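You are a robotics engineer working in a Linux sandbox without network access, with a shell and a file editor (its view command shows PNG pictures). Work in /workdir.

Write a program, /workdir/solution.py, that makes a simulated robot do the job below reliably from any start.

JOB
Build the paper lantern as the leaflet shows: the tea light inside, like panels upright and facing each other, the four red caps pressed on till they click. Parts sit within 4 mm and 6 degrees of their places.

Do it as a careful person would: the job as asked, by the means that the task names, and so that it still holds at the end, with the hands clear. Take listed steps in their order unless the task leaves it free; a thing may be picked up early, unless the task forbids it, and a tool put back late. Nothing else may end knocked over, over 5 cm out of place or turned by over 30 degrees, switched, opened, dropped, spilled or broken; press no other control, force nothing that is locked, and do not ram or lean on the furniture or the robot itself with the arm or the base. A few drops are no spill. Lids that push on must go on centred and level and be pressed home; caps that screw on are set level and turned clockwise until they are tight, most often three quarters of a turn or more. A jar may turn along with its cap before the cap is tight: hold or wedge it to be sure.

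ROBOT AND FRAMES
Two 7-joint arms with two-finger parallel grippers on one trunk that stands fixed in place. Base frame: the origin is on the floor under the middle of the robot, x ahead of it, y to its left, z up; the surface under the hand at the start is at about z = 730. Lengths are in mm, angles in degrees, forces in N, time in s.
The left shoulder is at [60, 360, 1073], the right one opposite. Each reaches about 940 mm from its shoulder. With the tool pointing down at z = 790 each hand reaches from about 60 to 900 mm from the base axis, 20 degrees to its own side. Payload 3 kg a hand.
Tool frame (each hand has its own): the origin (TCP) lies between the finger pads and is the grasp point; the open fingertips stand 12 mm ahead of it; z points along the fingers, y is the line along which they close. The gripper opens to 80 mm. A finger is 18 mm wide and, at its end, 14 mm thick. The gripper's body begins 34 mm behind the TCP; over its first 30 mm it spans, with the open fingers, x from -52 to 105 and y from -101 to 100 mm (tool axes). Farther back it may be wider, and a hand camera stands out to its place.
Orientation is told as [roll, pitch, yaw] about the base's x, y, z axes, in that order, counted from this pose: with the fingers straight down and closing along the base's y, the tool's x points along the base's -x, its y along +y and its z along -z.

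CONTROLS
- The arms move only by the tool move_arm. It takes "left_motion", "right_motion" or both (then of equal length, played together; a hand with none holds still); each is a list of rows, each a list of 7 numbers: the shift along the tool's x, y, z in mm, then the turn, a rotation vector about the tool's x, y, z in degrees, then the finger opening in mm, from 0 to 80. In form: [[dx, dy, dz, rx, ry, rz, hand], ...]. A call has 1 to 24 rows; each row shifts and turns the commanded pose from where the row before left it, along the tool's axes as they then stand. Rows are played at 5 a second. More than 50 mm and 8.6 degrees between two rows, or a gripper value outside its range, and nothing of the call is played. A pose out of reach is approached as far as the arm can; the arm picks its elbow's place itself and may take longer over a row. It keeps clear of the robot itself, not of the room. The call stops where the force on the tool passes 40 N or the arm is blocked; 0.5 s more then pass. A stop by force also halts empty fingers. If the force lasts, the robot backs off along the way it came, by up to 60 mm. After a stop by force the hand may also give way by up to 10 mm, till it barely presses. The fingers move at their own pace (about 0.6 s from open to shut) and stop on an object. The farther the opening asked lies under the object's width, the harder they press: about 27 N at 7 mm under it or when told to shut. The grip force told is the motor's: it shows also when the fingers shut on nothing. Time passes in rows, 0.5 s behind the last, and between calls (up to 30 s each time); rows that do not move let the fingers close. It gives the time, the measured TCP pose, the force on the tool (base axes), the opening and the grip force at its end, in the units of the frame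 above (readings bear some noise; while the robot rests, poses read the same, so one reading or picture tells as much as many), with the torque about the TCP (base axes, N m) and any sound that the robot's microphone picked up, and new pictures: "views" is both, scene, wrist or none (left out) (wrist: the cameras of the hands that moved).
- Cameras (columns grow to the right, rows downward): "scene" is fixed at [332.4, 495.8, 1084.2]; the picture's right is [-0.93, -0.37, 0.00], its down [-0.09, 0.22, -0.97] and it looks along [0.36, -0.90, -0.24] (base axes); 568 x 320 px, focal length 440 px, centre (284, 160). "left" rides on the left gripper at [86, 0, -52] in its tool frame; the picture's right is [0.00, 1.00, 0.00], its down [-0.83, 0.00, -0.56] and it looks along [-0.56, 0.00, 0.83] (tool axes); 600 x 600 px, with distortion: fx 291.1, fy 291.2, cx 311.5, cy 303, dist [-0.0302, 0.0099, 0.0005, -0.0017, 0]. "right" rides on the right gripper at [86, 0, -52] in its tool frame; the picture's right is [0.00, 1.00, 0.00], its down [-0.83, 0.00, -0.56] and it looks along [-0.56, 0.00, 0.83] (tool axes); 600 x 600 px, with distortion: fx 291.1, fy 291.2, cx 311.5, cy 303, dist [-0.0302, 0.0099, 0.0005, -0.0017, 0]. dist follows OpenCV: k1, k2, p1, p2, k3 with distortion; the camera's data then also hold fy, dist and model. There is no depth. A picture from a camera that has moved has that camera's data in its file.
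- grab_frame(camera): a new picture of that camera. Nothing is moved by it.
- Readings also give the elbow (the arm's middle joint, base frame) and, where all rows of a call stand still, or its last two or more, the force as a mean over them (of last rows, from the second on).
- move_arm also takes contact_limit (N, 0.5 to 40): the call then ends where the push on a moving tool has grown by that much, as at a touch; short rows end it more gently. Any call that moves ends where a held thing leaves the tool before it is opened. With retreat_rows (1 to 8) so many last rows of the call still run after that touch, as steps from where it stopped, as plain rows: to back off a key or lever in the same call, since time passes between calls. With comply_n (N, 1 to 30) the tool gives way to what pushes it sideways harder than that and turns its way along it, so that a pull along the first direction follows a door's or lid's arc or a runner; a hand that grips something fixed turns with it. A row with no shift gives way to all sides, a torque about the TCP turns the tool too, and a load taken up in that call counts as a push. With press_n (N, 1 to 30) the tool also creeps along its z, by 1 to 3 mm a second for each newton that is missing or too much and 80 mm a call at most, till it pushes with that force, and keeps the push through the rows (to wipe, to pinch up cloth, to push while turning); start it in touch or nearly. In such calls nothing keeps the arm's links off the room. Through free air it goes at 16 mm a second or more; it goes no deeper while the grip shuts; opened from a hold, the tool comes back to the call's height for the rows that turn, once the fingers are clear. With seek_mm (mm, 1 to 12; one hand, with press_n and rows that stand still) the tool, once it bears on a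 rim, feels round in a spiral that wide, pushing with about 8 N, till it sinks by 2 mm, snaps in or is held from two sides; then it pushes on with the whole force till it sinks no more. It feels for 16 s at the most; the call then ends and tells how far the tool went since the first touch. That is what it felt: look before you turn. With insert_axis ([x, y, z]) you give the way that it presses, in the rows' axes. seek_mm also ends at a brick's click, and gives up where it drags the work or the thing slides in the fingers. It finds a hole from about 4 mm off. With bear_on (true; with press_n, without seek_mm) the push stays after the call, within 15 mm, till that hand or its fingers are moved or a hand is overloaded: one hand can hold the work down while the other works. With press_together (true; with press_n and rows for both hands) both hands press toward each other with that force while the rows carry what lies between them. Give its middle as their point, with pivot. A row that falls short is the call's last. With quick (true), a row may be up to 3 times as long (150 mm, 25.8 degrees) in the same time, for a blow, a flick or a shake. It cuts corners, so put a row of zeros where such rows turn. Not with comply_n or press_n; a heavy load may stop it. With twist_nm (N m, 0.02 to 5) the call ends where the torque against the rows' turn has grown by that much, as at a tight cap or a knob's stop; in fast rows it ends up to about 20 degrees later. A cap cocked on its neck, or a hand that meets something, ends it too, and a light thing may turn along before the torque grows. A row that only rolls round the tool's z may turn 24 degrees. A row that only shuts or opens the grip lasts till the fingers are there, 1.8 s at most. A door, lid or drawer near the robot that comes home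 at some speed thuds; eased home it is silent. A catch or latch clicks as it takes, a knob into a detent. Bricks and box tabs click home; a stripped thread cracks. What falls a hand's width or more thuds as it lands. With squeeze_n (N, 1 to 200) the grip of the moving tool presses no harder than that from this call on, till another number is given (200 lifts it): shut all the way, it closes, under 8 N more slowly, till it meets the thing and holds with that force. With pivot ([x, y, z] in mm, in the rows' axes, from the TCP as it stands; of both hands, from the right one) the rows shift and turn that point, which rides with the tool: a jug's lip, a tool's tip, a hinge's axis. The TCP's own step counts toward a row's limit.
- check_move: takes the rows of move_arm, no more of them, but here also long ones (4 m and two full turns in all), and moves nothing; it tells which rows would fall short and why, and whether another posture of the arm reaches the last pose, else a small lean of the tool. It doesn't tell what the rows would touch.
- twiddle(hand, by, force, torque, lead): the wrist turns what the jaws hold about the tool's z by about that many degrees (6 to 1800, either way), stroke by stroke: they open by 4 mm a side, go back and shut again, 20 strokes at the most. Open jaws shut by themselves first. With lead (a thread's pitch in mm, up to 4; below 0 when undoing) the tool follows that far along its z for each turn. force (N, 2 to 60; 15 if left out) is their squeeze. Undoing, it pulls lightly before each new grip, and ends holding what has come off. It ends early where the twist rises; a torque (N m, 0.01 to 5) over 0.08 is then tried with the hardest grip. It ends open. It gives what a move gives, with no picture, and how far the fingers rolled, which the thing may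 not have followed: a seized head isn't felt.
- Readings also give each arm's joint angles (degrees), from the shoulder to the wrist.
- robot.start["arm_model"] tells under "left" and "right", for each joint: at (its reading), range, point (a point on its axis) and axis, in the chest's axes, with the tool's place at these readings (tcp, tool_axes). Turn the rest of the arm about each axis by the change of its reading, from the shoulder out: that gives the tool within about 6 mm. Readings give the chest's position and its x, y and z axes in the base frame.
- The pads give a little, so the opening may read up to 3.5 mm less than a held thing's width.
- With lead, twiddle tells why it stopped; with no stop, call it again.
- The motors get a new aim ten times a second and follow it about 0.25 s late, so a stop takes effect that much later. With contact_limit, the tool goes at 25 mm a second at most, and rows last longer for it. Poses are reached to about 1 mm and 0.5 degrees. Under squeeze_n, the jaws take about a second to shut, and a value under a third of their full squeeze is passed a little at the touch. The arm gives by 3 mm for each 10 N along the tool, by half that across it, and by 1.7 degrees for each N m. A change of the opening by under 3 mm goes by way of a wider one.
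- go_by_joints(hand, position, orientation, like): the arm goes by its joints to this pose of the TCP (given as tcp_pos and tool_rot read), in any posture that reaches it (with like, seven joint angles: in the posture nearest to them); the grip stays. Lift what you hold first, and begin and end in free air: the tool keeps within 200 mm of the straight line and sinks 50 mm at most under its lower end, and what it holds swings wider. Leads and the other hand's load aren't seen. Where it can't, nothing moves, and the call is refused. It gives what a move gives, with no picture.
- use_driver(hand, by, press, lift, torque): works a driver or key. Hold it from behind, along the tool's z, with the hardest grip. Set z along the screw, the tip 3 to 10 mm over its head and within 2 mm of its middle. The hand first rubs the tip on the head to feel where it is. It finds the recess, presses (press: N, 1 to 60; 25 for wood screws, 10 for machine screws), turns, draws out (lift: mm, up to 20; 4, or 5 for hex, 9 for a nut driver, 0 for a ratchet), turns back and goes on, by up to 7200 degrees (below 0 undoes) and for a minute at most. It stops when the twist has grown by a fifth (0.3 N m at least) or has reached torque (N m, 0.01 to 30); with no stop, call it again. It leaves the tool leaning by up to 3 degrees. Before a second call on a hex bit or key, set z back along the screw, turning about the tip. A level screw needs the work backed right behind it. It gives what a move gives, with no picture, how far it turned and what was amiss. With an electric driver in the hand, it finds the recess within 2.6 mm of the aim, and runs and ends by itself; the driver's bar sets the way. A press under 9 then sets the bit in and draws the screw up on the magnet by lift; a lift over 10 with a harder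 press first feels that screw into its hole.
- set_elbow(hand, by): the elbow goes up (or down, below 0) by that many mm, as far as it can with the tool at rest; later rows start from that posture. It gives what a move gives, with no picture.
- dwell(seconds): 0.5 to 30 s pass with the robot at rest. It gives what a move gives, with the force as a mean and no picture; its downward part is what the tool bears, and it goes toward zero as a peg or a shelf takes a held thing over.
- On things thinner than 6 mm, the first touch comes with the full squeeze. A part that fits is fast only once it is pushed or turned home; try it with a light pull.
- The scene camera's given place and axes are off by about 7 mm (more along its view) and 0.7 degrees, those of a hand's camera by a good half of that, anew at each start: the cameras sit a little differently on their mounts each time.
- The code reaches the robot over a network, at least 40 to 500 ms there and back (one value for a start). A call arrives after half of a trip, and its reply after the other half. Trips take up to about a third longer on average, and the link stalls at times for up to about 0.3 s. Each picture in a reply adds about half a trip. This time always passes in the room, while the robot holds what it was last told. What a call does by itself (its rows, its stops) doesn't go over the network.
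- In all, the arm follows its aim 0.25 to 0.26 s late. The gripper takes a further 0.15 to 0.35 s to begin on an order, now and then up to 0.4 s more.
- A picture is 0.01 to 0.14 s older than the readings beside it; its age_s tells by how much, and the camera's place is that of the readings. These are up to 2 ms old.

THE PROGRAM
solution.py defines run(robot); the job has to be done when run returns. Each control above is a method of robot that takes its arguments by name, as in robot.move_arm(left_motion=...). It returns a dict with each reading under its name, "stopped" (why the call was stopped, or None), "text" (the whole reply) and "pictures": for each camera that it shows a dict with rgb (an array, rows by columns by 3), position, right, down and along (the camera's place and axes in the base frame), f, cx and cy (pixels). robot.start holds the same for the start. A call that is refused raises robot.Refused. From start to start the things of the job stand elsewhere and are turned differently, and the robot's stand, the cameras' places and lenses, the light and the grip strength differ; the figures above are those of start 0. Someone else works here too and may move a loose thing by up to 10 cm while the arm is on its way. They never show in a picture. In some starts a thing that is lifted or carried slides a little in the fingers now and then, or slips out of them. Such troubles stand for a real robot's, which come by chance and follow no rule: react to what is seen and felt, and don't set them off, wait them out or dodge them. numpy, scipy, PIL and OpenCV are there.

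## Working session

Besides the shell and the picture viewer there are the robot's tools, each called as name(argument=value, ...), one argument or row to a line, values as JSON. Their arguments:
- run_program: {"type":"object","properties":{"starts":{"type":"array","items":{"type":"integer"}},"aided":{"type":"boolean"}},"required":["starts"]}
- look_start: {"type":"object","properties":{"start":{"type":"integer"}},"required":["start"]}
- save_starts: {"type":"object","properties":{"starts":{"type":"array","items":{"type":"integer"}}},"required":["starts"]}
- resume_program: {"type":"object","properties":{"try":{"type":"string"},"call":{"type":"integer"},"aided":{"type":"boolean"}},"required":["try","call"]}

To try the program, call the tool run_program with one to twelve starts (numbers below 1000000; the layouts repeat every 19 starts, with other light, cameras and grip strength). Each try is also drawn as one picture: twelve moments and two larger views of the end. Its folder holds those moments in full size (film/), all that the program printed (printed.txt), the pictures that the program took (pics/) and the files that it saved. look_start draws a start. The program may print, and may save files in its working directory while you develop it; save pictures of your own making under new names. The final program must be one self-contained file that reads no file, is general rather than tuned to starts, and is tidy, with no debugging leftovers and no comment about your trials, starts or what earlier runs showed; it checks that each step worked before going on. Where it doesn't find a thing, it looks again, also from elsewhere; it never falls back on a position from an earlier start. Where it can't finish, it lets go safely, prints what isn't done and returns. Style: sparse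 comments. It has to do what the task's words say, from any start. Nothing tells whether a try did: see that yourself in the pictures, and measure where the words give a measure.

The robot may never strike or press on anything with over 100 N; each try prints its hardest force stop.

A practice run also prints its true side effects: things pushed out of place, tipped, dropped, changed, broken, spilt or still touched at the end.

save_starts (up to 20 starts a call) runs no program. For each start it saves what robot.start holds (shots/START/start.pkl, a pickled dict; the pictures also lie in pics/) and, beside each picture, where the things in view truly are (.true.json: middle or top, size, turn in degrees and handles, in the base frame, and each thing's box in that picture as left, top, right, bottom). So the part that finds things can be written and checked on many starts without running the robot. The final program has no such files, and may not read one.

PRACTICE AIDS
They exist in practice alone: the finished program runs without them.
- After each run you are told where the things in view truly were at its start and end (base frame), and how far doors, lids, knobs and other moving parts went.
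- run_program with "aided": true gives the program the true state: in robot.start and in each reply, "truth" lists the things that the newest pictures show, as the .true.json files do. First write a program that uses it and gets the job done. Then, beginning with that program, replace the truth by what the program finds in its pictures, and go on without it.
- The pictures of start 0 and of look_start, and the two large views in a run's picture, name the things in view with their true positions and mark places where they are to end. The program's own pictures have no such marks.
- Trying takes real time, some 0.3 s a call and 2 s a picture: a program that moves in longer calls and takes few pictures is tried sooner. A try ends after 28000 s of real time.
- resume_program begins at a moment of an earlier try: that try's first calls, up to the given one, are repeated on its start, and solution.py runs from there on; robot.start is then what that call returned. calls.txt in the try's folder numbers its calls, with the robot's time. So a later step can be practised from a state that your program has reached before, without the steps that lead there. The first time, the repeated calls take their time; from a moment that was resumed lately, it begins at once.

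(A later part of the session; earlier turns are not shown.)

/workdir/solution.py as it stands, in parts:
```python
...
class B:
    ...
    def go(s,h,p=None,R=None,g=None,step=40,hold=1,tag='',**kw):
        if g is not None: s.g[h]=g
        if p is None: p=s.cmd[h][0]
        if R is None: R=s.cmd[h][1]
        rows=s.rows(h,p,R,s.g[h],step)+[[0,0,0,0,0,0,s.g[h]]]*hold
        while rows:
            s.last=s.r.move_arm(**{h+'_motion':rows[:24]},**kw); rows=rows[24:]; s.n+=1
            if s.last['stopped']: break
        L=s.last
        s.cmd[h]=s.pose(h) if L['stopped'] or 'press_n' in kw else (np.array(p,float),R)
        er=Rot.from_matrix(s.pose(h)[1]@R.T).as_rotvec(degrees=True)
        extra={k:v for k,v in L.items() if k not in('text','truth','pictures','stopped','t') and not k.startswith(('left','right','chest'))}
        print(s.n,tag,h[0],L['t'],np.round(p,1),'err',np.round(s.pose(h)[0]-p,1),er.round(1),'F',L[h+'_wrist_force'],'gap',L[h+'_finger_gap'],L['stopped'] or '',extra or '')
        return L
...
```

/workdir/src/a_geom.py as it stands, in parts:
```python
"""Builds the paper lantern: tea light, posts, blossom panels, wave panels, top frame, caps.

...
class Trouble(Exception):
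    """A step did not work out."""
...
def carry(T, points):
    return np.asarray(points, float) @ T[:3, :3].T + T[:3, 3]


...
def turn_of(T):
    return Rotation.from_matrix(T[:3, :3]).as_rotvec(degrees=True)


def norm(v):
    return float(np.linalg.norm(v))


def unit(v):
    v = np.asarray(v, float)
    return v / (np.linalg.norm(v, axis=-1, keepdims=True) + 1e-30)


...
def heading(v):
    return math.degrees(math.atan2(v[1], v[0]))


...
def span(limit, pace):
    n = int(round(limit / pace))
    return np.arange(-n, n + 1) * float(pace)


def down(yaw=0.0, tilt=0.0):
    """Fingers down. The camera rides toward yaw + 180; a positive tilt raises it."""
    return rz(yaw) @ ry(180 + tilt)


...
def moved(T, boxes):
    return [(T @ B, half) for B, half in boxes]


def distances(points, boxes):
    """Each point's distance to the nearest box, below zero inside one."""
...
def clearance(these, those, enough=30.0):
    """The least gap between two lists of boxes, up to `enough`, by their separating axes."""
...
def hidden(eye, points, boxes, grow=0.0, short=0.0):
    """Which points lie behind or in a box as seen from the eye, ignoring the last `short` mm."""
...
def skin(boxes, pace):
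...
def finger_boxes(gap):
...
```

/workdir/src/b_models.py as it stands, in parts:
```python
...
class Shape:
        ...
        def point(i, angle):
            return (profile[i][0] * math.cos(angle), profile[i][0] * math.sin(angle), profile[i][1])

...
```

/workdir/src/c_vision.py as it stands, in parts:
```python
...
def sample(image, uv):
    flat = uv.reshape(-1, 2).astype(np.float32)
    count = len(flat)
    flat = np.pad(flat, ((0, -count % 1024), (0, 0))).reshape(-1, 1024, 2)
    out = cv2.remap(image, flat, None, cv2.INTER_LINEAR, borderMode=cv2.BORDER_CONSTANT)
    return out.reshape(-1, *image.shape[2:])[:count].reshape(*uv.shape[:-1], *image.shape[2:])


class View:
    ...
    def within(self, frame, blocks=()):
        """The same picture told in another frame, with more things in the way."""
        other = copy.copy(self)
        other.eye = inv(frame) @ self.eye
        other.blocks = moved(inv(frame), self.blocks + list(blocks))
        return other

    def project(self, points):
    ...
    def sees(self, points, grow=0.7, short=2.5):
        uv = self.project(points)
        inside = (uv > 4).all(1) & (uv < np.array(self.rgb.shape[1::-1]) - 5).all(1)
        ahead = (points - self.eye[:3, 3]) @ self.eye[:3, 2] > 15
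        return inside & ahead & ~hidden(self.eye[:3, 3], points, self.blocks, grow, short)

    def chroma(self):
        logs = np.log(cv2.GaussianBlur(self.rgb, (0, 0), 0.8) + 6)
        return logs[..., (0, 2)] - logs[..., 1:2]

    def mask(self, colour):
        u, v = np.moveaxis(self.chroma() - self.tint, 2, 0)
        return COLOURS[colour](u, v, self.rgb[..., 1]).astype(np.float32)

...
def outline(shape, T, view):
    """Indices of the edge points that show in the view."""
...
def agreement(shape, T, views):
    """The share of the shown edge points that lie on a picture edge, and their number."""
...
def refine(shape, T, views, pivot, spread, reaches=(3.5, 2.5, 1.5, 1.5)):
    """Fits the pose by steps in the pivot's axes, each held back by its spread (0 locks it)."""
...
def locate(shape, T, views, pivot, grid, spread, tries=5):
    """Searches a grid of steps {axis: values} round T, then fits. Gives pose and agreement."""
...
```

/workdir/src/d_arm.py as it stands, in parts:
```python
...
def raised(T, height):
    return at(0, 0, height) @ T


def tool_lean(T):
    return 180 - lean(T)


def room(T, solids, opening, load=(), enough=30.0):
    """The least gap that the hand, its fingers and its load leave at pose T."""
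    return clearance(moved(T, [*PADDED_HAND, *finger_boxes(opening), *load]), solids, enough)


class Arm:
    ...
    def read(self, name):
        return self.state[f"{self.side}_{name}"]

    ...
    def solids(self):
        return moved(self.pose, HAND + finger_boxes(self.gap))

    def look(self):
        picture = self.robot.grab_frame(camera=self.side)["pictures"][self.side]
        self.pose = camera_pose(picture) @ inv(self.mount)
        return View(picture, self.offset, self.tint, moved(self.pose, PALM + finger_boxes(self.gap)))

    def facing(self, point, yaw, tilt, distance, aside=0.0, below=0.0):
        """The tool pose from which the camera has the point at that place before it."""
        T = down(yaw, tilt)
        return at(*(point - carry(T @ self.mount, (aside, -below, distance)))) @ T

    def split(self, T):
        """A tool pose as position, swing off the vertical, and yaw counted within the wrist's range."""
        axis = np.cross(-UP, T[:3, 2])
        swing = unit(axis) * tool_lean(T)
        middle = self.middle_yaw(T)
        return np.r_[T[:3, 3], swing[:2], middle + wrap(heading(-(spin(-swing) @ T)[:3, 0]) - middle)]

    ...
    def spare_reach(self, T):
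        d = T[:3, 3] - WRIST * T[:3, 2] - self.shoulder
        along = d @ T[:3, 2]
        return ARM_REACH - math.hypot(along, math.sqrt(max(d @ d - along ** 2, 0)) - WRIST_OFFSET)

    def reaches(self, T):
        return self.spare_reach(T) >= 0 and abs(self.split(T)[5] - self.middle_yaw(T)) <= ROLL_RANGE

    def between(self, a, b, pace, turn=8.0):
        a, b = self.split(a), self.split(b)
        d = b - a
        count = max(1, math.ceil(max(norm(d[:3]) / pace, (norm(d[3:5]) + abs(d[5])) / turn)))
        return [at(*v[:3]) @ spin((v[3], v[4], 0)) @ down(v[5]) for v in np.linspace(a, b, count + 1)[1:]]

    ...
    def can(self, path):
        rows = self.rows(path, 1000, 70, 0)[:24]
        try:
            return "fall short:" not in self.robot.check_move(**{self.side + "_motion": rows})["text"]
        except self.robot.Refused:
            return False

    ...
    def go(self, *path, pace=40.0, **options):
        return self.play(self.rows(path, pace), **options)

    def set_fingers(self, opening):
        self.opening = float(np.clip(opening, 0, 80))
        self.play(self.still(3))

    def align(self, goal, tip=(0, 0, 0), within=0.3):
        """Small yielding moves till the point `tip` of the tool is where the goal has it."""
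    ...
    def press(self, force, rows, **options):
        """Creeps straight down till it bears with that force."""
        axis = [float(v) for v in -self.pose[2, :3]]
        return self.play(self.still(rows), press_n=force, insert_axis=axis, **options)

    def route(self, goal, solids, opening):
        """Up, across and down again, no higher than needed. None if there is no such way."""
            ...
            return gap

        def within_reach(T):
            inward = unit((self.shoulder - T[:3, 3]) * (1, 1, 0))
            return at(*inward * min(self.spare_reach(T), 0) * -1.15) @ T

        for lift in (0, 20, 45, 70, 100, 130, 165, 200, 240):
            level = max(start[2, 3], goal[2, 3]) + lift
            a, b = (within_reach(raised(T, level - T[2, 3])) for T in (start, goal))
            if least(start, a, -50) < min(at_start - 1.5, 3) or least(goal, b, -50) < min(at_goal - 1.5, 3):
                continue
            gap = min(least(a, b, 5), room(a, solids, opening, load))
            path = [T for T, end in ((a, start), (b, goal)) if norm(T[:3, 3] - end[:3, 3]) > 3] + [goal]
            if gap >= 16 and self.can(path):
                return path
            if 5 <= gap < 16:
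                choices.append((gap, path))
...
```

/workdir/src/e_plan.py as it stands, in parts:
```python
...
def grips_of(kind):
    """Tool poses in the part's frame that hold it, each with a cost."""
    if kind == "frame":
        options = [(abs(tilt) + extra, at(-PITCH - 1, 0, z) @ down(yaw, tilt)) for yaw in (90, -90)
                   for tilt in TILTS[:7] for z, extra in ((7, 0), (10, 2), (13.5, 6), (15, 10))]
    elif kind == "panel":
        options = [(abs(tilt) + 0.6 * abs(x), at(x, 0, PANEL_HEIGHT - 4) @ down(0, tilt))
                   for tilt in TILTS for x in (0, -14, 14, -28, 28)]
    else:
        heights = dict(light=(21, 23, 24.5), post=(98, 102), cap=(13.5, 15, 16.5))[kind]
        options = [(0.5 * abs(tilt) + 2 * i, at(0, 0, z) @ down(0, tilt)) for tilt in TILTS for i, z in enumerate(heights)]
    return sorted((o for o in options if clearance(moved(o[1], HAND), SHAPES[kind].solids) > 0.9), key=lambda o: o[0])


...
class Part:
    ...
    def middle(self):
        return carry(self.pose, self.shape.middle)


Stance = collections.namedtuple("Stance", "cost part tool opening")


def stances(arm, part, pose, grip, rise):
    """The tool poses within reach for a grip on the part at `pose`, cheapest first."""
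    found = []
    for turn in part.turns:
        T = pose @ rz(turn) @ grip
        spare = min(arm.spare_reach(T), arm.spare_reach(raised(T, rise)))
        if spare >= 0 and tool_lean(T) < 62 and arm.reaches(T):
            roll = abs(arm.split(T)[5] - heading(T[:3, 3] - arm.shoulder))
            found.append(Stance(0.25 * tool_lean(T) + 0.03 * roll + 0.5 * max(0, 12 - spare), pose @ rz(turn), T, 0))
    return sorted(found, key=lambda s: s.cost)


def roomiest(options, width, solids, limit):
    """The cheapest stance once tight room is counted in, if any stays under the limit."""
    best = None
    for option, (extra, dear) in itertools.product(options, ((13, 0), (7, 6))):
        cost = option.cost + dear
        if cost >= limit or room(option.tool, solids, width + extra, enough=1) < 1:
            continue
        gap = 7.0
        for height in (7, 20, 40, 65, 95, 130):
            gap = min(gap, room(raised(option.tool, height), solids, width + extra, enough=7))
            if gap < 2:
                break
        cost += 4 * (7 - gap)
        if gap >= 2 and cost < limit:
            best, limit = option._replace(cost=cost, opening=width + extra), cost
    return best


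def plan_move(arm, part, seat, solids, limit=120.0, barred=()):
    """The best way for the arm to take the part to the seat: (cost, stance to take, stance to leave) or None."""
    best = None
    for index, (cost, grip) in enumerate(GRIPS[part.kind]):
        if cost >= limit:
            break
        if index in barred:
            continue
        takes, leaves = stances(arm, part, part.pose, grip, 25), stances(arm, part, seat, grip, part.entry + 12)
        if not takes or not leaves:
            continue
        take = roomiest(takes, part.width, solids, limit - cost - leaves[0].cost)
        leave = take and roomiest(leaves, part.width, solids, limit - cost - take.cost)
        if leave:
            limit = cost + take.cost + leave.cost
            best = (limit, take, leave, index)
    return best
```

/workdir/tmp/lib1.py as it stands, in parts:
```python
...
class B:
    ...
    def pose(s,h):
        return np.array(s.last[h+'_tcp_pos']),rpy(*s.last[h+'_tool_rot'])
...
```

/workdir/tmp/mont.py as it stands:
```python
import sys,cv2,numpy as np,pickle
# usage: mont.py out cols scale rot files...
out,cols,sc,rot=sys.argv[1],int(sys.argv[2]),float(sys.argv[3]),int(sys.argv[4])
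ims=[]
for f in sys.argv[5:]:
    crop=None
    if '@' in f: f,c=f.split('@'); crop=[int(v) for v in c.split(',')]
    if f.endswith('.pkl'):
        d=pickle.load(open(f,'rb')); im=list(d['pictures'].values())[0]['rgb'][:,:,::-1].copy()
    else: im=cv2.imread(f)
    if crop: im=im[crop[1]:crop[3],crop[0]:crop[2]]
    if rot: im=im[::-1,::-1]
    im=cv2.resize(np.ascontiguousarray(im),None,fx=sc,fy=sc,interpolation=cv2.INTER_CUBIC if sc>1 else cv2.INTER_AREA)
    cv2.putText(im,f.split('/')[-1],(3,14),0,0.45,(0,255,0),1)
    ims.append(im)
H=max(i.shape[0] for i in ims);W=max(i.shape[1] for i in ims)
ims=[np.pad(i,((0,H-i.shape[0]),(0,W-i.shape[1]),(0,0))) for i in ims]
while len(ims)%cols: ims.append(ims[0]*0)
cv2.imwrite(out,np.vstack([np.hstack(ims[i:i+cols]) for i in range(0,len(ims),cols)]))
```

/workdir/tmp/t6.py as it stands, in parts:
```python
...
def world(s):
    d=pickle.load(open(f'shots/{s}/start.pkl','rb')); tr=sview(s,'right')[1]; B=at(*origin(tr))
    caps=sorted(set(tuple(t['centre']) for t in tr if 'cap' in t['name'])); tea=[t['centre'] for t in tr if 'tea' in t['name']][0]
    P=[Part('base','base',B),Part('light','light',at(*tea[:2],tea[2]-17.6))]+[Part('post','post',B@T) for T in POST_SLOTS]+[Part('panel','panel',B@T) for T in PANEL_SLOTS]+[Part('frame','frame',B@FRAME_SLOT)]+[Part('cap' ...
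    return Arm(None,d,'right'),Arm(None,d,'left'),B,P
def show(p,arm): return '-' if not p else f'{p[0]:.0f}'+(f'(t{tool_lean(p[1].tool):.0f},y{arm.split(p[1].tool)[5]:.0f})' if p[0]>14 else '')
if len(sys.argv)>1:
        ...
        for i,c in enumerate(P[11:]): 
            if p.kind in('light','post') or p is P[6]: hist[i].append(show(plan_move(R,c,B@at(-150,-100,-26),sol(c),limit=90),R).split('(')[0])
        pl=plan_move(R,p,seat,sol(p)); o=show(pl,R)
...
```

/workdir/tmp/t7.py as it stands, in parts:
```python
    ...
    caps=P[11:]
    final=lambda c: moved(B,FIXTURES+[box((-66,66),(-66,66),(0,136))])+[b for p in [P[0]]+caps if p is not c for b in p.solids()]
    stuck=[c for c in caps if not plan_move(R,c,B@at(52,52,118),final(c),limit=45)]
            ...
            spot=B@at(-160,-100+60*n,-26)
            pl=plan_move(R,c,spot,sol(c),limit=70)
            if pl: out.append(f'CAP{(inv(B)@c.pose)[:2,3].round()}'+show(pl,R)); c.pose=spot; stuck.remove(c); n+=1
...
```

```bash
cd /workdir && cat > tmp/t8.py <<'E'
import sys; A=sys.argv[1:]; sys.argv=sys.argv[:1]
exec(open('/workdir/tmp/t6.py').read())
names=['palm','palm2','black','cam','stick','link','l2']+['pad','f2','f3']*2
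for s,ci in((3,2),(18,3),(17,3),(2,3),(4,2)):
    R,L,B,P=world(s); c=P[11+ci]; print(s,(inv(B)@c.pose)[:3,3]); P[1].pose=B
    socks=[B@at(52*a,52*b) for a,b in((-1,-1),(1,-1),(-1,1),(1,1))]
    for n in range(4):
        if n: P[6-n].pose=socks[n-1]
        sol=moved(B,FIXTURES)+[b for p in P if p is not c for b in p.solids()]
        res=[]
        for tilt in range(-35,56,5):
          for h in (13.5,15,16.5):
            for yaw in range(0,360,5):
                T=c.pose@at(0,0,h)@down(yaw,tilt)
                if not R.reaches(T) or room(T,sol,23,enough=1)<.5: continue
                g=min(room(raised(T,z),sol,23,enough=8) for z in(3,10,25,45,70,100))
                res.append((round(g,1),tilt,h,yaw,round(R.spare_reach(T))))
        res.sort(key=lambda r:-r[0]); print(' ',n,len(res),res[:3])
E
python3 tmp/t8.py
```

```text
3 [ 72.3  99.  -26. ]
  0 0 []
  1 0 []
  2 2 [(1.0, -15, 16.5, 30, 8), (1.0, 15, 16.5, 210, 8)]
  3 1 [(1.0, 15, 16.5, 210, 8)]
18 [ 54.3 107.  -26. ]
  0 0 []
  1 0 []
  2 0 []
  3 0 []
17 [ 91.3 112.  -26. ]
  0 0 []
  1 45 [(6.1, -10, 16.5, 5, 17), (6.1, -5, 16.5, 5, 3), (5.9, -5, 16.5, 10, 3)]
  2 136 [(6.8, -5, 16.5, 345, 1), (6.8, -5, 16.5, 350, 1), (6.8, -5, 16.5, 355, 2)]
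  3 137 [(6.8, -5, 16.5, 345, 1), (6.8, -5, 16.5, 350, 1), (6.8, -5, 16.5, 355, 2)]
2 [ 41.3  98.  -26. ]
  0 0 []
  1 67 [(7.4, 0, 16.5, 285, 39), (6.8, -5, 16.5, 90, 44), (6.8, -5, 16.5, 95, 43)]
  2 186 [(7.5, 0, 16.5, 95, 39), (7.5, 0, 16.5, 100, 39), (7.5, 0, 16.5, 105, 39)]
  3 86 [(7.5, 0, 16.5, 85, 39), (6.8, 5, 16.5, 75, 28), (6.8, 5, 16.5, 80, 29)]
4 [ 66.3 188.  -26. ]
  0 0 []
  1 0 []
  2 0 []
  3 0 []
```

```bash
cd /workdir && python3 - <<'E'
s=open('tmp/t8.py').read()
s=s.replace("for h in (13.5,15,16.5):","for h,roll in itertools.product((15,17,18.5),(-15,-10,-5,0,5,10,15)):").replace("range(0,360,5)","range(0,360,15)").replace("down(yaw,tilt)","down(yaw,tilt)@rx(roll)").replace("tilt,h,yaw,","tilt,h,yaw,roll,").replace("((3,2),(18,3),(17,3),(2,3),(4,2))","((3,2),(18,3))").replace("range(-35,56,5)","range(-25,26,5)").replace("res[:3]","res[:6]")
open('tmp/t8.py','w').write(s)
E
python3 tmp/t8.py; python3 tmp/mont.py tmp/a.png 3 1 1 runs/005_start3/h{1,2,3}.pkl
```

```text
3 [ 72.3  99.  -26. ]
  0 0 []
  1 1 [(3.9, -10, 18.5, 90, 10, 3)]
  2 7 [(3.9, -10, 18.5, 90, 10, 3), (1.9, -15, 18.5, 30, 5, 10), (1.9, 15, 18.5, 210, -5, 10), (1.0, -15, 17, 30, 0, 8), (1.0, -15, 18.5, 30, 0, 8), (1.0, 15, 17, 210, 0, 8)]
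  3 3 [(1.9, 15, 18.5, 210, -5, 10), (1.0, 15, 17, 210, 0, 8), (1.0, 15, 18.5, 210, 0, 8)]
18 [ 54.3 107.  -26. ]
  0 0 []
  1 13 [(6.0, -10, 18.5, 90, 5, 3), (5.5, -15, 18.5, 90, 5, 7), (4.5, -10, 17, 90, 5, 3), (4.5, 5, 18.5, 285, -10, 10), (4.0, -15, 17, 90, 5, 7), (3.9, -10, 18.5, 90, 10, 17)]
  2 28 [(6.0, -10, 18.5, 90, 5, 3), (5.5, -15, 18.5, 90, 5, 7), (5.3, 0, 18.5, 285, -10, 9), (5.3, 0, 18.5, 105, 10, 9), (4.5, -10, 17, 90, 5, 3), (4.5, -5, 18.5, 285, -10, 7)]
  3 8 [(5.3, 0, 18.5, 90, 10, 7), (4.5, -5, 18.5, 90, 10, 12), (4.5, 5, 18.5, 90, 10, 1), (3.8, -5, 18.5, 75, 5, 0), (3.8, 0, 17, 90, 10, 7), (3.1, 0, 17, 75, 10, 3)]
```

View /workdir/tmp/a.png

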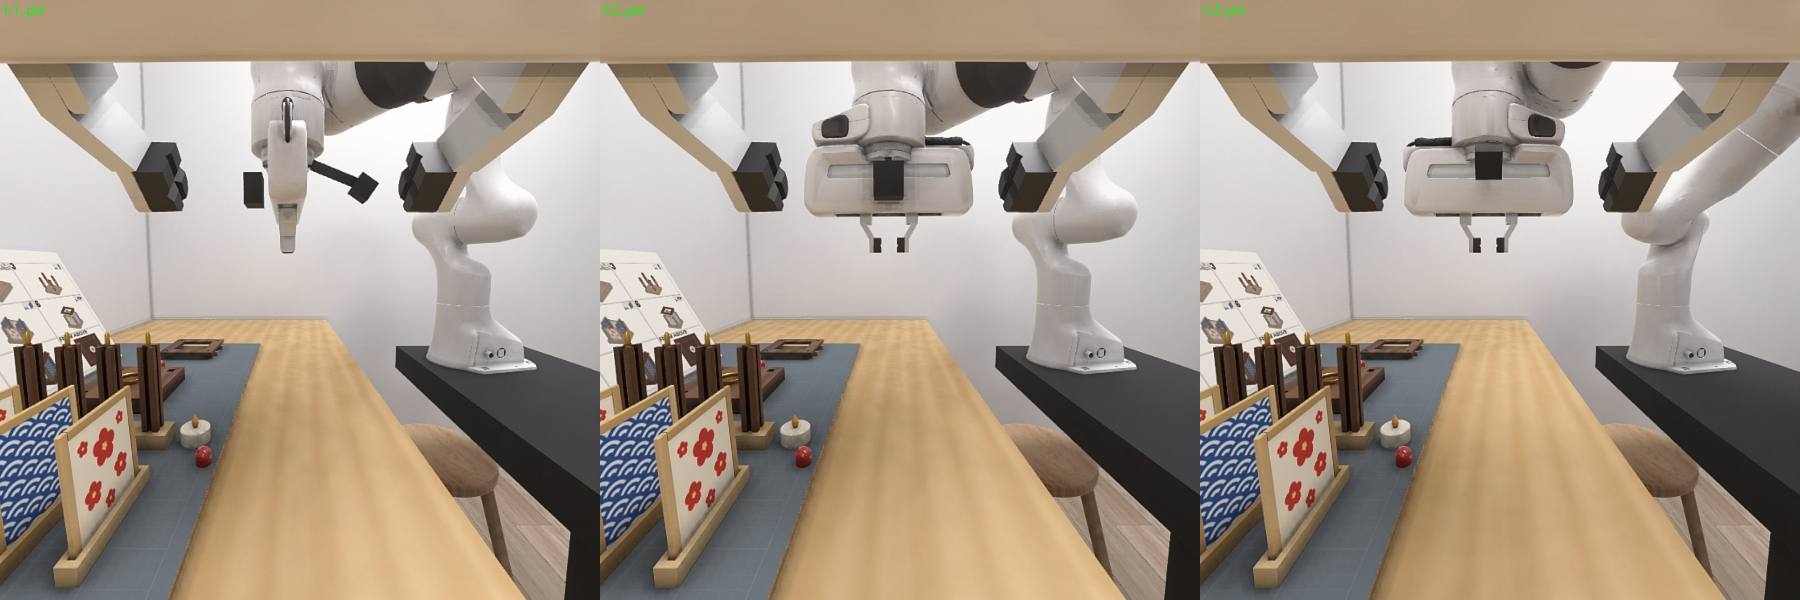

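```bash
cd /workdir && python3 - <<'E'
s=open('src/e_plan.py').read()
s=s.replace("cap=(13.5, 15, 16.5))","cap=(13.8, 15, 16.5, 18.5))")
a=s.index('def stances'); b=s.index('def roomiest')
s=s[:a]+'''def stances(arm, part, pose, grip, rise, cants=(0,)):
    """The tool poses within reach for a grip on the part at `pose`, cheapest first."""
    found = []
    for turn, cant in itertools.product(part.turns, cants):
        T = pose @ rz(turn) @ grip @ rx(cant)
        spare = min(arm.spare_reach(T), arm.spare_reach(raised(T, rise)))
        if spare >= 0 and tool_lean(T) < 62 and arm.reaches(T):
            roll = abs(arm.split(T)[5] - heading(T[:3, 3] - arm.shoulder))
            cost = 0.25 * tool_lean(T) + 0.03 * roll + 0.5 * max(0, 10 - spare) + 1.5 * abs(cant)
            found.append(Stance(cost, pose @ rz(turn), T, 0))
    return sorted(found, key=lambda s: s.cost)


'''+s[b:]
s=s.replace("((13, 0), (7, 6))","((13, 0), (6, 6))")
s=s.replace('''        takes, leaves = stances(arm, part, part.pose, grip, 25), stances(arm, part, seat, grip, part.entry + 12)
''','''        takes = stances(arm, part, part.pose, grip, 25, cants)
        leaves = stances(arm, part, seat, grip, part.entry + 12)
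''').replace('''    best = None
    for index,''','''    best = None
    cants = (0, -5, 5, -10, 10) if part.kind == "cap" and limit > 50 else (0,)
    for index,''')
s=s.replace("best = (limit, take, leave, index)","best = Plan(limit, arm, take, leave, index)").replace('''Stance = collections.namedtuple("Stance", "cost part tool opening")''','''Stance = collections.namedtuple("Stance", "cost part tool opening")
Plan = collections.namedtuple("Plan", "cost arm take leave grip")''').replace('''to the seat: (cost, stance to take, stance to leave) or None."""''','''to the seat, or None."""''')
open('src/e_plan.py','w').write(s)
s=open('tmp/t6.py').read().replace("p[1].tool","p.take.tool"); open('tmp/t6.py','w').write(s)
s=open('tmp/t7.py').read().replace("box((-66,66),(-66,66),(0,136))","box((-62,62),(-62,62),(0,110)),box((-66,66),(-66,66),(110,118))").replace("limit=70","limit=90"); open('tmp/t7.py','w').write(s)
E
python3 tmp/t7.py $(seq 0 18)
```

```text
0 -56>[ 52. -52.]1 CAP[-38. 102.]16(t5,y90) -108>[52. 52.]1 -4>[-52. -52.]1 48>[-52.  52.]3  5.7
1 -108>[ 52. -52.]1 -56>[52. 52.]1 -4>[-52. -52.]1 48>[-52.  52.]3  0.7
2 48>[-52. -52.]1 CAP[41. 98.]3 -108>[ 52. -52.]1 -56>[52. 52.]1 -4>[-52.  52.]1  4.5
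3 CAP[ 101. -114.]12 48>[-52. -52.]16(t10,y180) -4>[ 52. -52.]1 -56>[-52.  52.]1 -108>[52. 52.]4 STUCK 10.9
4 -108>[ 52. -52.]1 -56>[52. 52.]1 -4>[-52. -52.]1 48>[-52.  52.]3  0.4
5 -4>[ 52. -52.]1 -56>[-52. -52.]1 CAP[-27.  96.]14(t0,y90) -108>[52. 52.]1 48>[-52.  52.]8  11.1
6 -108>[ 52. -52.]1 -56>[52. 52.]1 -4>[-52. -52.]1 48>[-52.  52.]3  0.8
7 -108>[ 52. -52.]1 -56>[52. 52.]1 -4>[-52. -52.]1 48>[-52.  52.]3  0.8
8 CAP[  93. -111.]8 CAP[112. -58.]17(t10,y-0) -108>[ 52. -52.]1 -56>[52. 52.]1 -4>[-52. -52.]1 48>[-52.  52.]8  1.7
9 -108>[ 52. -52.]1 -56>[52. 52.]1 -4>[-52. -52.]1 48>[-52.  52.]3  0.1
10 -108>[ 52. -52.]1 -56>[52. 52.]1 -4>[-52. -52.]1 48>[-52.  52.]3  0.8
11 -108>[ 52. -52.]1 -56>[52. 52.]1 -4>[-52. -52.]1 48>[-52.  52.]3  0.7
12 CAP[  95. -123.]8 -108>[ 52. -52.]1 -56>[52. 52.]1 -4>[-52. -52.]1 48>[-52.  52.]8  0.7
13 -108>[ 52. -52.]1 -56>[52. 52.]1 -4>[-52. -52.]1 48>[-52.  52.]3  0.8
14 -108>[ 52. -52.]1 -56>[52. 52.]1 -4>[-52. -52.]1 48>[-52.  52.]3  0.5
15 CAP[110.  54.]9 -108>[ 52. -52.]1 -56>[52. 52.]1 -4>[-52. -52.]1 48>[-52.  52.]3  1.3
16 -56>[ 52. -52.]1 CAP[-32.  97.]37(t7,y90) -108>[52. 52.]1 -4>[-52. -52.]1 48>[-52.  52.]3  8.4
17 48>[-52. -52.]1 CAP[ 91. 112.]17(t5,y15) -108>[ 52. -52.]1 -56>[52. 52.]1 -4>[-52.  52.]1  3.8
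18 48>[-52. -52.]16(t10,y180) CAP[ 54. 107.]31(t11,y90) -108>[ 52. -52.]1 -56>[52. 52.]4 -4>[-52.  52.]1  4.6
```

```bash
cd /workdir && cat > src/f_job.py <<'E'


# ---------------------------------------------------------------- looking round

class Workshop:
    """Knows where the parts are, and finds them again."""

    def __init__(self, robot):
        self.state = dict(robot.start)
        self.right, self.left = (Arm(robot, self.state, side) for side in ("right", "left"))
        self.base = Part("base", "base")
        self.parts = [self.base]

    def other(self, arm):
        return self.left if arm is self.right else self.right

    def solids(self, *without):
        if self.base.pose is None:
            return []
        known = [part for part in self.parts if part.pose is not None and part not in without]
        return moved(self.base.pose, FIXTURES) + [solid for part in known for solid in part.solids()]

    def obstacles(self, arm, *without):
        other = [(B, half + 12) for B, half in self.other(arm).solids()]
        return self.solids(arm.load, *without) + other

    def floor(self, points):
        """The height of the board or the table under each point."""
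        below = np.c_[points[:, :2], np.full(len(points), self.base.pose[2, 3] - BASE_HEIGHT - 4)]
        off_board = distances(below, moved(self.base.pose, [BOARD])) > 0
        return self.base.pose[2, 3] - BASE_HEIGHT - BOARD_THICK * off_board

    def look(self, arm):
        view = arm.look()
        view.blocks += self.other(arm).solids()
        return view

    def among(self, views, part):
        solids = self.solids(part)
        return [view.within(np.eye(4), solids) for view in views]

    def travel(self, arm, goal, opening=None, also=()):
        opening = arm.opening if opening is None or arm.load else opening
        path = arm.route(goal, self.obstacles(arm) + list(also), opening)
        if path is None:
            return False
        arm.opening = float(opening)
        stopped = arm.go(*path)
        if stopped:
            raise Trouble(f"the {arm.side} arm was stopped on its way: {stopped}")
        return True

    def park(self, arm):
        goal = at(*arm.shoulder + (350, 70 * arm.sign, 0)) @ down()
        if norm(arm.pose[:3, 3] - goal[:3, 3]) > 30 and not self.travel(arm, goal):
            arm.go(raised(arm.pose, max(0, goal[2, 3] - 40 - arm.pose[2, 3])), goal, contact_limit=10)

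    def face(self, arm, part, also=(), unlike=(), ranges=(190, 240, 300)):
        """Brings the arm's camera to a clear view of the part, from a side other than the `unlike` views."""
        points = carry(part.pose, part.shape.skin[::1 + len(part.shape.skin) // 40])
        sight = self.solids(part) + self.other(arm).solids()
        solids = self.obstacles(arm) + list(also)
        yaw_now = arm.split(arm.pose)[5]
        options = []
        for yaw, tilt, distance in itertools.product(range(-180, 180, 15), (-45, -30, -15, 0, 15, 30), ranges):
            T = arm.facing(part.middle, yaw, tilt, distance)
            if not arm.reaches(T) or arm.spare_reach(T) < 10:
                continue
            eye = (T @ arm.mount)[:3, 3]
            line = unit(eye - part.middle)
            cost = 60 * hidden(eye, points, sight, 0, 3).mean() + 0.06 * distance + 0.1 * abs(tilt)
            cost += 0.03 * abs(arm.split(T)[5] - yaw_now)
            cost += sum(120 * max(0, line @ unit(view.eye[:3, 3] - part.middle) - 0.75) for view in unlike)
            if part.kind == "panel":
                cost += 70 * max(0, 0.75 - abs(line @ part.pose[:3, 1]))
            options.append((cost, T))
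        roomy = (T for _, T in sorted(options, key=lambda o: o[0]) if room(T, solids, 80) >= 22)
        return any(self.travel(arm, T, 80, also) for T in itertools.islice(roomy, 6))

    def find_base(self):
        arm, shape = self.right, self.base.shape
        for ahead, aside in ((500, 130), (480, -80), (430, 330), (380, 130)):
            if not self.travel(arm, at(*arm.shoulder + (ahead, aside, 10)) @ down(0, 12), 80):
                continue
            view = self.look(arm)
            found = spots(shape, np.eye(4), range(-40, 50, 10), [view], lambda g: np.full(len(g), TABLE_LEVEL + 32),
                          ((350, 1050), (-750, 450)))
            grid = {0: span(9, 1.5), 1: span(9, 1.5), 5: span(7, 1.75)}
            fits = [locate(shape, T, [view], T, grid, (5, 5, 8, 0, 0, 3), 3) for T in itertools.islice(found, 4)]
            pose, quality = max(fits, key=lambda f: f[1], default=(None, 0))
            note("base", quality)  #D
            if quality > 0.75:
                self.base.pose, self.base.lost = pose, False
                return view
        raise Trouble("the base was not found")

    def calibrate(self, arm, looks):
        """Measures how the arm's camera sits and what its tint is. The first arm also fixes the base's pose."""
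        views, before = [], self.base.pose
        for yaw, tilt, *place in looks:
            T = arm.facing(before[:3, 3], yaw + heading(before[:3, 0]), tilt, *place)
            if arm.reaches(T) and room(T, self.obstacles(arm), 80) >= 20 and self.travel(arm, T, 80):
                views.append(self.look(arm))
        if len(views) < 2:
            raise Trouble(f"the {arm.side} camera could not get a look at the base")
        clear = self.among(views, self.base)
        arm.offset, pose, qualities = calibrate(clear, before, arm is self.left)
        note("calibrated", arm.side, six(arm.offset), six(pose), qualities)  #D
        if np.median(qualities) < 0.75:
            raise Trouble(f"the {arm.side} camera's pictures do not agree on the base")
        if arm is self.right:
            for part in self.parts:
                if part.pose is not None:
                    part.pose = pose @ inv(before) @ part.pose
        board = carry(pose, [(x, y, -BASE_HEIGHT) for x in range(-190, 120, 12) for y in range(-170, 120, 12)])
        shades = [sample(v.chroma(), v.project(board))[v.sees(board)] for v in self.among(views, None)]
        arm.tint = np.median(np.vstack(shades), 0) - BOARD_CHROMA
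        return [arm.correct(view) for view in views]

    def refit(self, part, views, search=6.0, spread=(3, 3, 0.5, 0.7, 0.7, 2)):
        """Fits the part near where it is thought to be, and tells whether it is there."""
        views = self.among(views, part)
        pivot = at(*part.middle)
        pose = refine(part.shape, part.pose, views, pivot, spread)
        quality = agreement(part.shape, pose, views)[0]
        if quality < 0.72 and search:
            grid = {0: span(search, 1), 1: span(search, 1)}
            pose, quality = max((pose, quality), locate(part.shape, part.pose, views, pivot, grid, spread, 3),
                                key=lambda f: f[1])
        note("refit", part.name, six(inv(pivot) @ pose @ inv(part.pose) @ pivot), quality)  #D
        show(part, pose, views)  #D
        if quality >= SURE:
            part.pose, part.lost = pose, False
        return quality >= SURE

    def search(self, part, views):
        """Looks for the part all over the table in these views."""
        shape = part.shape
        views, solids = self.among(views, part), self.solids(part)
        area = self.base.pose[:2, 3, None] + np.array([(-380, 200), (-500, 480)])
        yaws = range(0, 90, 10) if part.kind == "frame" else [0]
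        found = spots(shape, np.eye(4), yaws, views, lambda g: self.floor(g) + shape.middle[2], area)
        free = (T for T in found if clearance(moved(raised(T, 12), shape.solids), solids) > -5)
        for T in itertools.islice(free, 6):
            grid = {0: span(9, 1.5), 1: span(9, 1.5)}
            pose, quality = locate(shape, T, views, at(*carry(T, shape.middle)), grid, (4, 4, 4, 5, 5, 4), 3)
            note("search", part.name, six(T), six(pose), quality)  #D
            if quality >= SURE:
                part.pose, part.lost = pose, False
                return True
        return False

    def find(self, part):
        """Looks from more and more places till the part is found."""
        self.park(self.left)
        views = []
        if part.pose is not None and self.face(self.right, part, ranges=(240, 300)):
            views.append(self.look(self.right))
            if self.refit(part, views):
                return
        part.pose, part.lost = None, True
        for x, y, yaw, tilt in LOOKOUTS:
            T = self.right.facing(carry(self.base.pose, (x, y, -BASE_HEIGHT)), yaw, tilt, 380)
            if self.right.reaches(T) and self.travel(self.right, T, 80):
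                views.append(self.look(self.right))
                if len(views) > 1 and self.search(part, views):
                    return
        raise Trouble(f"the {part.name} was not found")

    def survey(self):
        self.park(self.left)
        overview = self.find_base()
        B = self.base.pose
        self.posts = [Part("post", "post", B @ slot) for slot in POST_SLOTS]
        self.panels = [Part("panel", "panel", B @ slot) for slot in PANEL_SLOTS]
        self.frame = Part("frame", "top frame", B @ FRAME_SLOT)
        self.light = Part("light", "tea light")
        self.caps = [Part("cap", "cap") for _ in range(4)]
        self.parts += [*self.posts, *self.panels, self.frame, self.light, *self.caps]

        views = self.calibrate(self.right, RIGHT_LOOKS) + [self.right.correct(overview)]
        for x, y, yaw, tilt in LOOKOUTS[:3]:
            T = self.right.facing(carry(self.base.pose, (x, y, -BASE_HEIGHT)), yaw, tilt, 380)
            if self.right.reaches(T) and self.travel(self.right, T, 80):
                views.append(self.look(self.right))
        self.park(self.right)
        views += self.calibrate(self.left, LEFT_LOOKS)
        self.park(self.left)

        for part in self.parts[1:]:
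            if part.pose is None or not self.refit(part, views, 4, (2, 2, 0.3, 2, 2, 2)):
                part.pose = None
                if not self.search(part, views):
                    self.find(part)
        for panel in self.panels:
            panel.name = self.print_on(panel, views) + " panel"
        note([(p.name, six(inv(self.base.pose) @ p.pose)) for p in self.parts])  #D

    def print_on(self, panel, views):
        paper = carry(panel.pose, [(x, 0, z) for x in range(-36, 37, 4) for z in range(20, 92, 4)])
        shares = {"red": 0.0, "blue": 0.0}
        for view, colour in itertools.product(self.among(views, panel), shares):
            squareness = (unit(view.eye[:3, 3] - panel.middle) @ panel.pose[:3, 1]) ** 2
            shares[colour] += squareness * sample(view.mask(colour), view.project(paper))[view.sees(paper)].sum()
        note("print", shares)  #D
        return "blossom" if shares["red"] > shares["blue"] else "wave"
E
cat > src/g_build.py <<'E'


# ---------------------------------------------------------------- handling

class Builder(Workshop):
    def plan(self, arm, part, seat, limit=120.0):
        """The cheapest way to move the part that the arm also confirms."""
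        barred = []
        for _ in range(4):
            solids = self.solids(part)
            plan = plan_move(arm, part, seat, solids, min(limit, 30), barred) or plan_move(arm, part, seat, solids, limit, barred)
            if plan is None:
                return None
            take, leave = plan.take.tool, plan.leave.tool
            if arm.can([raised(take, 25), take, raised(leave, part.entry + 12), leave]):
                return plan
            note("cannot", six(take), six(leave))  #D
            barred.append(plan.grip)
        return None

    def pick(self, plan, part, seat):
        """Takes the part, looking twice on the way in. Gives the plan as it was carried out."""
        arm = plan.arm
        for _ in range(4):
            take = plan.take
            note("pick", part.name, plan.cost, arm.split(take.tool), take.opening, arm.split(plan.leave.tool))  #D
            top = carry(part.pose, part.shape.skin)[:, 2].max()
            clear = top - take.tool[2, 3] + 15
            if not self.travel(arm, arm.drawn_in(raised(take.tool, clear + 35)), max(take.opening, 44)):
                raise Trouble(f"no way leads to the {part.name}")
            planned, grip = part.pose, inv(part.pose) @ take.tool
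            views = [self.look(arm)]
            if not self.refit(part, views, 12):
                part.lost = True
                raise Trouble(f"the {part.name} is not where it was")
            if norm(part.middle - carry(planned, part.shape.middle)) < 2.5:
                break
            plan = self.plan(arm, part, seat)
            if plan is None:
                raise Trouble(f"the {part.name} cannot be gripped where it is now")
        arm.opening = float(take.opening)
        arm.go(arm.drawn_in(raised(part.pose @ grip, clear + 3)), pace=20.0)
        if not self.refit(part, [self.look(arm)], 4):
            part.lost = True
            raise Trouble(f"the {part.name} is not where it was")
        goal = part.pose @ grip
        arm.align(arm.drawn_in(raised(goal, clear)), within=0.9)
        stopped = arm.go(raised(goal, 2.5), pace=5.0, contact_limit=5)
        if stopped:
            arm.go(raised(arm.pose, clear + 10), pace=10.0)
            raise Trouble(f"the fingers met something beside the {part.name}")
        arm.align(goal, within=0.4)
        note("at grip", six(inv(goal) @ arm.pose), arm.read("wrist_force"))  #D
        arm.set_fingers(0)
        note("gripped", arm.gap, arm.read("wrist_force"), six(inv(goal) @ arm.pose))  #D
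        if not part.width - 4 < arm.gap < part.width + 1.5 or arm.gap < 1.5:
            arm.set_fingers(take.opening)
            arm.go(raised(arm.pose, clear + 10), pace=10.0)
            part.lost = True
            raise Trouble(f"the fingers missed the {part.name}")
        arm.load, arm.hold = part, inv(GRIPS[part.kind][plan.grip][1])
        arm.go(raised(arm.pose, 25), pace=8.0)
        return plan

    def measure_hold(self, arm, helper=None):
        """Fits the held part to fresh pictures, as it may have slid in the fingers."""
        part = arm.load
        views = [self.look(arm)] + ([self.look(helper)] if helper else [])
        seen = [view.within(arm.pose) for view in self.among(views, part)]
        grid, spread = {0: span(8, 1), 2: span(12, 1), 4: span(10, 1)}, (8, 0.4, 8, 0.7, 8, 0.7)
        if part.kind == "cap":
            grid, spread = {0: span(4, 0.5)}, (3, 0.2, 0.5, 0, 0, 0)
        fits = [locate(part.shape, arm.hold, seen, np.eye(4), grid, spread)]
        near = refine(part.shape, arm.hold, seen, np.eye(4), spread)
        fits.append((near, agreement(part.shape, near, seen)[0] + 0.03))
        hold, quality = max(fits, key=lambda f: f[1])
        note("hold", part.name, six(hold @ inv(arm.hold)), [f[1] for f in fits])  #D
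        show(part, hold, seen)  #D
        if quality > 0.45:
            arm.hold = hold
            part.pose = arm.pose @ hold
        return views

    def put(self, plan, part):
        """Carries the held part over its seat, lines it up, lets it in and lets go."""
        arm, seat = plan.arm, plan.leave.part
        over = part.entry + (PIN + 6 if part.kind == "panel" and part.entry > 50 else 12)
        if not self.travel(arm, raised(seat, over) @ inv(arm.hold)):
            raise Trouble(f"no way leads to the place of the {part.name}")
        helper = None
        if part.kind == "panel":
            swept = [s for h in np.linspace(0, over, 6) for s in moved(raised(seat, h) @ inv(arm.hold), HAND)]
            helper = self.other(arm) if self.face(self.other(arm), part, [(B, half + 12) for B, half in swept]) else None
        tip = (0, 0, -TENON if part.kind == "post" else 0)
        for attempt in range(4):
            self.measure_hold(arm, helper)
            goal = seat @ inv(arm.hold)
            if part.kind == "panel":
                arm.align(raised(goal, over - 3), carry(arm.hold, tip), 0.6)
                arm.go(raised(goal, part.entry + 2), pace=5.0, contact_limit=3)
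            arm.align(raised(goal, part.entry + 2), carry(arm.hold, tip))
            note("aligned", six(inv(seat) @ arm.pose @ arm.hold), arm.read("wrist_force"))  #D
            if part.kind == "panel":
                arm.press(2, 12)
                note("entered", six(inv(seat) @ arm.pose @ arm.hold), arm.read("wrist_force"))  #D
                if part.pose[2, 3] - seat[2, 3] < part.entry - 4:
                    arm.go(raised(goal, 3), pace=5.0, contact_limit=6)
                    note("slid", six(inv(seat) @ arm.pose @ arm.hold), arm.read("wrist_force"))  #D
                    arm.press(4, 6)
            else:
                arm.press(5, 12)
            note("pressed", six(inv(seat) @ arm.pose @ arm.hold), arm.read("wrist_force"), self.state["stopped"])  #D
            if part.kind == "cap":
                for force in (10, 15, 20, 25, 30):
                    arm.press(force, 6)
                    note("cap", force, six(inv(seat) @ arm.pose @ arm.hold), arm.read("wrist_force"), self.state["stopped"])  #D
                    if "click" in self.state["text"]:
                        break
            if part.pose[2, 3] - seat[2, 3] < 2:
                break
            arm.go(raised(goal, over), pace=8.0)
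        arm.load = None
        arm.set_fingers(plan.leave.opening)
        top = carry(part.pose, part.shape.skin)[:, 2].max()
        arm.go(arm.drawn_in(raised(arm.pose, top - arm.pose[2, 3] + 40)), pace=12.0)
        self.refit(part, [self.look(helper or arm)], 4, (2, 2, 2, 2, 2, 2))
        note("left at", part.name, six(inv(seat) @ part.pose))  #D
        if helper:
            self.park(helper)

    def move(self, part, seats, limit=120.0):
        for attempt in range(5):
            try:
                if part.lost:
                    self.find(part)
                plans = [(self.plan(arm, part, seat, limit), seat) for arm, seat in seats]
                plans = [p for p in plans if p[0]]
                if not plans:
                    return False
                plan, seat = min(plans, key=lambda p: p[0].cost)
                self.park(self.other(plan.arm))
                self.put(self.pick(plan, part, seat), part)
                return True
            except Trouble as trouble:
                print(trouble)
                note("TROUBLE", trouble)  #D
                if self.right.load or self.left.load:
                    raise
        raise Trouble(f"the {part.name} could not be moved")

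    def free_spot(self, part):
        solids = [s for s in self.solids(part)[2:]]
        spots = [self.base.pose @ at(x, y, -BASE_HEIGHT) for x in (-170, -145) for y in range(-200, 101, 20)]
        return max(spots, key=lambda T: clearance(moved(T, part.shape.solids), solids, 70) - 0.02 * norm(T[:3, 3] - part.middle))

    def build(self):
        self.survey()
        checkpoint(self, "surveyed")  #D
        B, right = self.base.pose, self.right
        self.move(self.light, [(right, B)])
        for post, (sx, sy) in zip(self.posts, CORNERS):
            self.move(post, [(right, B @ at(sx * PITCH, sy * PITCH))])
        checkpoint(self, "posts")  #D
        loose = list(self.panels)
        for name, (i, j) in (("blossom", (0, 1)), ("blossom", (2, 3)), ("wave", (0, 2)), ("wave", (1, 3))):
            panel = next(p for p in loose if name in p.name)
            loose.remove(panel)
            a, b = (carry(self.posts[k].pose, (0, 0, POST_BODY)) for k in (i, j))
            seat = at(*(a + b)[:2] / 2, B[2, 3]) @ rz(heading(b - a))
            note("panel seat", six(inv(B) @ seat), norm(b - a))  #D
            if not self.move(panel, [(right, seat)], 25):
                panel.entry = 12
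                self.move(panel, [(arm, B @ PANEL_SLOTS[0]) for arm in (right, self.left)])
                panel.entry = POST_BODY
                self.move(panel, [(right, seat)])
        checkpoint(self, "panels")  #D
        pins = np.mean([carry(post.pose, (0, 0, POST_BODY)) for post in self.posts], 0)
        self.move(self.frame, [(right, at(*pins[:2], B[2, 3] + POST_BODY) @ rz(heading(B[:3, 0])))])
        checkpoint(self, "frame")  #D
        for cap, post in zip(self.caps, self.posts):
            pin = carry(post.pose, (0, 0, POST_BODY + PIN))
            self.move(cap, [(right, at(*pin[:2], B[2, 3] + POST_BODY + FRAME_THICK))])
        self.park(right)


def run(robot):
    try:
        Builder(robot).build()
    except Trouble as trouble:
        print("Not finished:", trouble)
E
python3 - <<'E'
s=open('src/d_arm.py').read()
s=s.replace('''        def within_reach(T):
            inward = unit((self.shoulder - T[:3, 3]) * (1, 1, 0))
            return at(*inward * min(self.spare_reach(T), 0) * -1.15) @ T

''','').replace('within_reach(raised','self.drawn_in(raised')
s=s.replace('''    def between(self''','''    def drawn_in(self, T):
        inward = unit((self.shoulder - T[:3, 3]) * (1, 1, 0))
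        return at(*inward * min(self.spare_reach(T), 0) * -1.15) @ T

    def between(self''')
s=s.replace('''    def facing(self''','''    def correct(self, view):
        view.eye, view.tint = view.told @ self.offset, self.tint
        return view

    def facing(self''')
s=s.replace("moved(self.pose, PALM + finger_boxes(self.gap))","moved(self.pose, PALM + finger_boxes(self.gap))")
open('src/d_arm.py','w').write(s)
s=open('src/f_job.py').read()
s=s.replace('''class Workshop:''','''TABLE_LEVEL = 730.0
SURE = 0.55
# Views of the base: yaw, tilt, distance, and how far aside and below it lies in the picture.
RIGHT_LOOKS = ((0, -28, 240, 0, 40), (0, 8, 240, 60, 0), (-70, 25, 200, 0, 0), (-75, 0, 240, -60, 10),
               (20, -10, 165, 0, 10), (90, 0, 220, 50, 20))
LEFT_LOOKS = ((-10, -30, 270, 30, 30), (-25, -15, 330, -40, 0), (-20, -38, 230, 0, 30), (-50, -20, 340, 0, 0))
# Views of the table: the point looked at, in the base's frame, then yaw and tilt.
LOOKOUTS = ((0, -250, 0, 10), (-20, 210, 90, 15), (-40, 200, 10, 0), (-220, -20, 0, 25), (40, 0, -60, 20),
            (-200, -280, -30, 20), (40, 90, 100, 25), (-220, 240, 45, 20), (60, -160, 60, 20), (60, 240, 50, -10))


class Workshop:''')
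open('src/f_job.py','w').write(s)
E
cat > src/z_dev.py <<'E'


# ---- practice hooks
import pickle as _pickle, traceback as _tb, time as _time, base64 as _b64, zlib as _zlib
np.set_printoptions(precision=2, suppress=True, linewidth=220)
_D = dict(n=0, t=0, shows=[], log=None, replies=[], resume=None)


def six(T):
    return np.r_[T[:3, 3], turn_of(T)]


def _fmt(a):
    if isinstance(a, (float, np.floating)):
        return f"{a:.2f}"
    if isinstance(a, (list, tuple)):
        return "[" + " ".join(map(_fmt, a)) + "]"
    if isinstance(a, dict):
        return "{" + " ".join(f"{k}:{_fmt(v)}" for k, v in a.items()) + "}"
    if isinstance(a, np.ndarray) and a.ndim == 1:
        return "(" + " ".join(f"{v:.1f}" for v in a) + ")"
    return str(a)


def note(*a):
    if _D["log"] is None:
        _D["log"] = open("log.txt", "w")
    print(_D["n"], f"{_D['t']:.0f}s", *map(_fmt, a), file=_D["log"], flush=True)


def show(part, T, views):
    for view in views[-2:]:
        sh = part.shape
        uv = view.project(carry(T, sh.points[outline(sh, T, view)]))
        A = uv if len(uv) else np.array([[0, 0], [599, 599]])
        c, half, n = (A.min(0) + A.max(0)) / 2, (A.max(0) - A.min(0)).max() / 2 + 25, 400
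        sc = n / (2 * half)
        M = np.array([[-sc, 0, n / 2 + sc * c[0]], [0, -sc, n / 2 + sc * c[1]]])
        im = cv2.warpAffine(view.rgb[:, :, ::-1].astype(np.uint8), M, (n, n), flags=cv2.INTER_CUBIC)
        im = (255 * (im / 255.) ** .8).astype(np.uint8)
        for q in uv @ M[:, :2].T + M[:, 2]:
            cv2.circle(im, (int(q[0] * 16), int(q[1] * 16)), 12, (0, 255, 0), -1, cv2.LINE_AA, 4)
        _D["shows"].append(1)
        cv2.imwrite(f"fit_{_D['n']:04d}_{len(_D['shows']):03d}.jpg", im)


def checkpoint(job, name):
    def plain(o):
        return {k: v for k, v in vars(o).items() if k not in ("robot", "state", "shape", "load")}
    index = {id(p): i for i, p in enumerate(job.parts)}
    def ref(v):
        if isinstance(v, Part):
            return ("part", index[id(v)])
        if isinstance(v, list):
            return [ref(x) for x in v]
        return v
    data = dict(parts=[plain(p) for p in job.parts], right=plain(job.right), left=plain(job.left),
                job={k: ref(v) for k, v in vars(job).items() if k not in ("state", "right", "left", "parts")})
    _pickle.dump(data, open(f"check_{_D['n']:04d}_{name}.pkl", "wb"))
    note("checkpoint", name)


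class _Tap:
    def __init__(self, robot):
        self.r, self.start, self.Refused = robot, robot.start, robot.Refused
        self.f = open("replies.pkl", "wb")
        self.save("start", {}, robot.start)

    def save(self, name, kw, reply):
        slim = {k: v for k, v in reply.items() if k != "pictures"}
        slim["pictures"] = {c: {k: v for k, v in p.items() if k != "rgb"} for c, p in (reply.get("pictures") or {}).items()}
        _pickle.dump((name, kw, slim), self.f)
        self.f.flush()

    def __getattr__(self, name):
        def call(**kw):
            _D["n"] += 1
            try:
                reply = getattr(self.r, name)(**kw)
            except self.Refused as e:
                note("  refused", name, e)
                self.save(name, kw, dict(refused=str(e)))
                raise
            self.save(name, kw, reply)
            _D["t"] = reply.get("t", _D["t"])
            text = reply.get("text", "")
            if name == "check_move":
                if "short" in text:
                    note("  check:", text[:200])
            elif name != "grab_frame":
                extra = [l for l in text.split("\n") if not l.startswith(("t:", "left", "right", "chest", "stops so far"))]
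                if extra:
                    note("  reply:", " | ".join(extra)[:260])
            return reply
        return call


_run = run


def run(robot):
    t0 = _time.process_time()
    try:
        _run(_Tap(robot))
    except Exception:
        note(_tb.format_exc())
        print(_tb.format_exc()[-600:])
    note("end; cpu", _time.process_time() - t0)
E
cat > build.py <<'E'
import glob,sys
dev=len(sys.argv)<2 or sys.argv[1]!='final'
s=''.join(open(f).read() for f in sorted(glob.glob('/workdir/src/[a-%s]_*.py'%('z' if dev else 'y'))))
if not dev: s=''.join(l for l in s.splitlines(True) if not l.rstrip().endswith('#D'))
compile(s,'s','exec'); open('/workdir/solution.py','w').write(s); print(s.count('\n'),'lines')
E
python3 build.py; python3 -m pyflakes solution.py 2>&1 | head
```

```text
1374 lines
python3.13: No module named pyflakes
```

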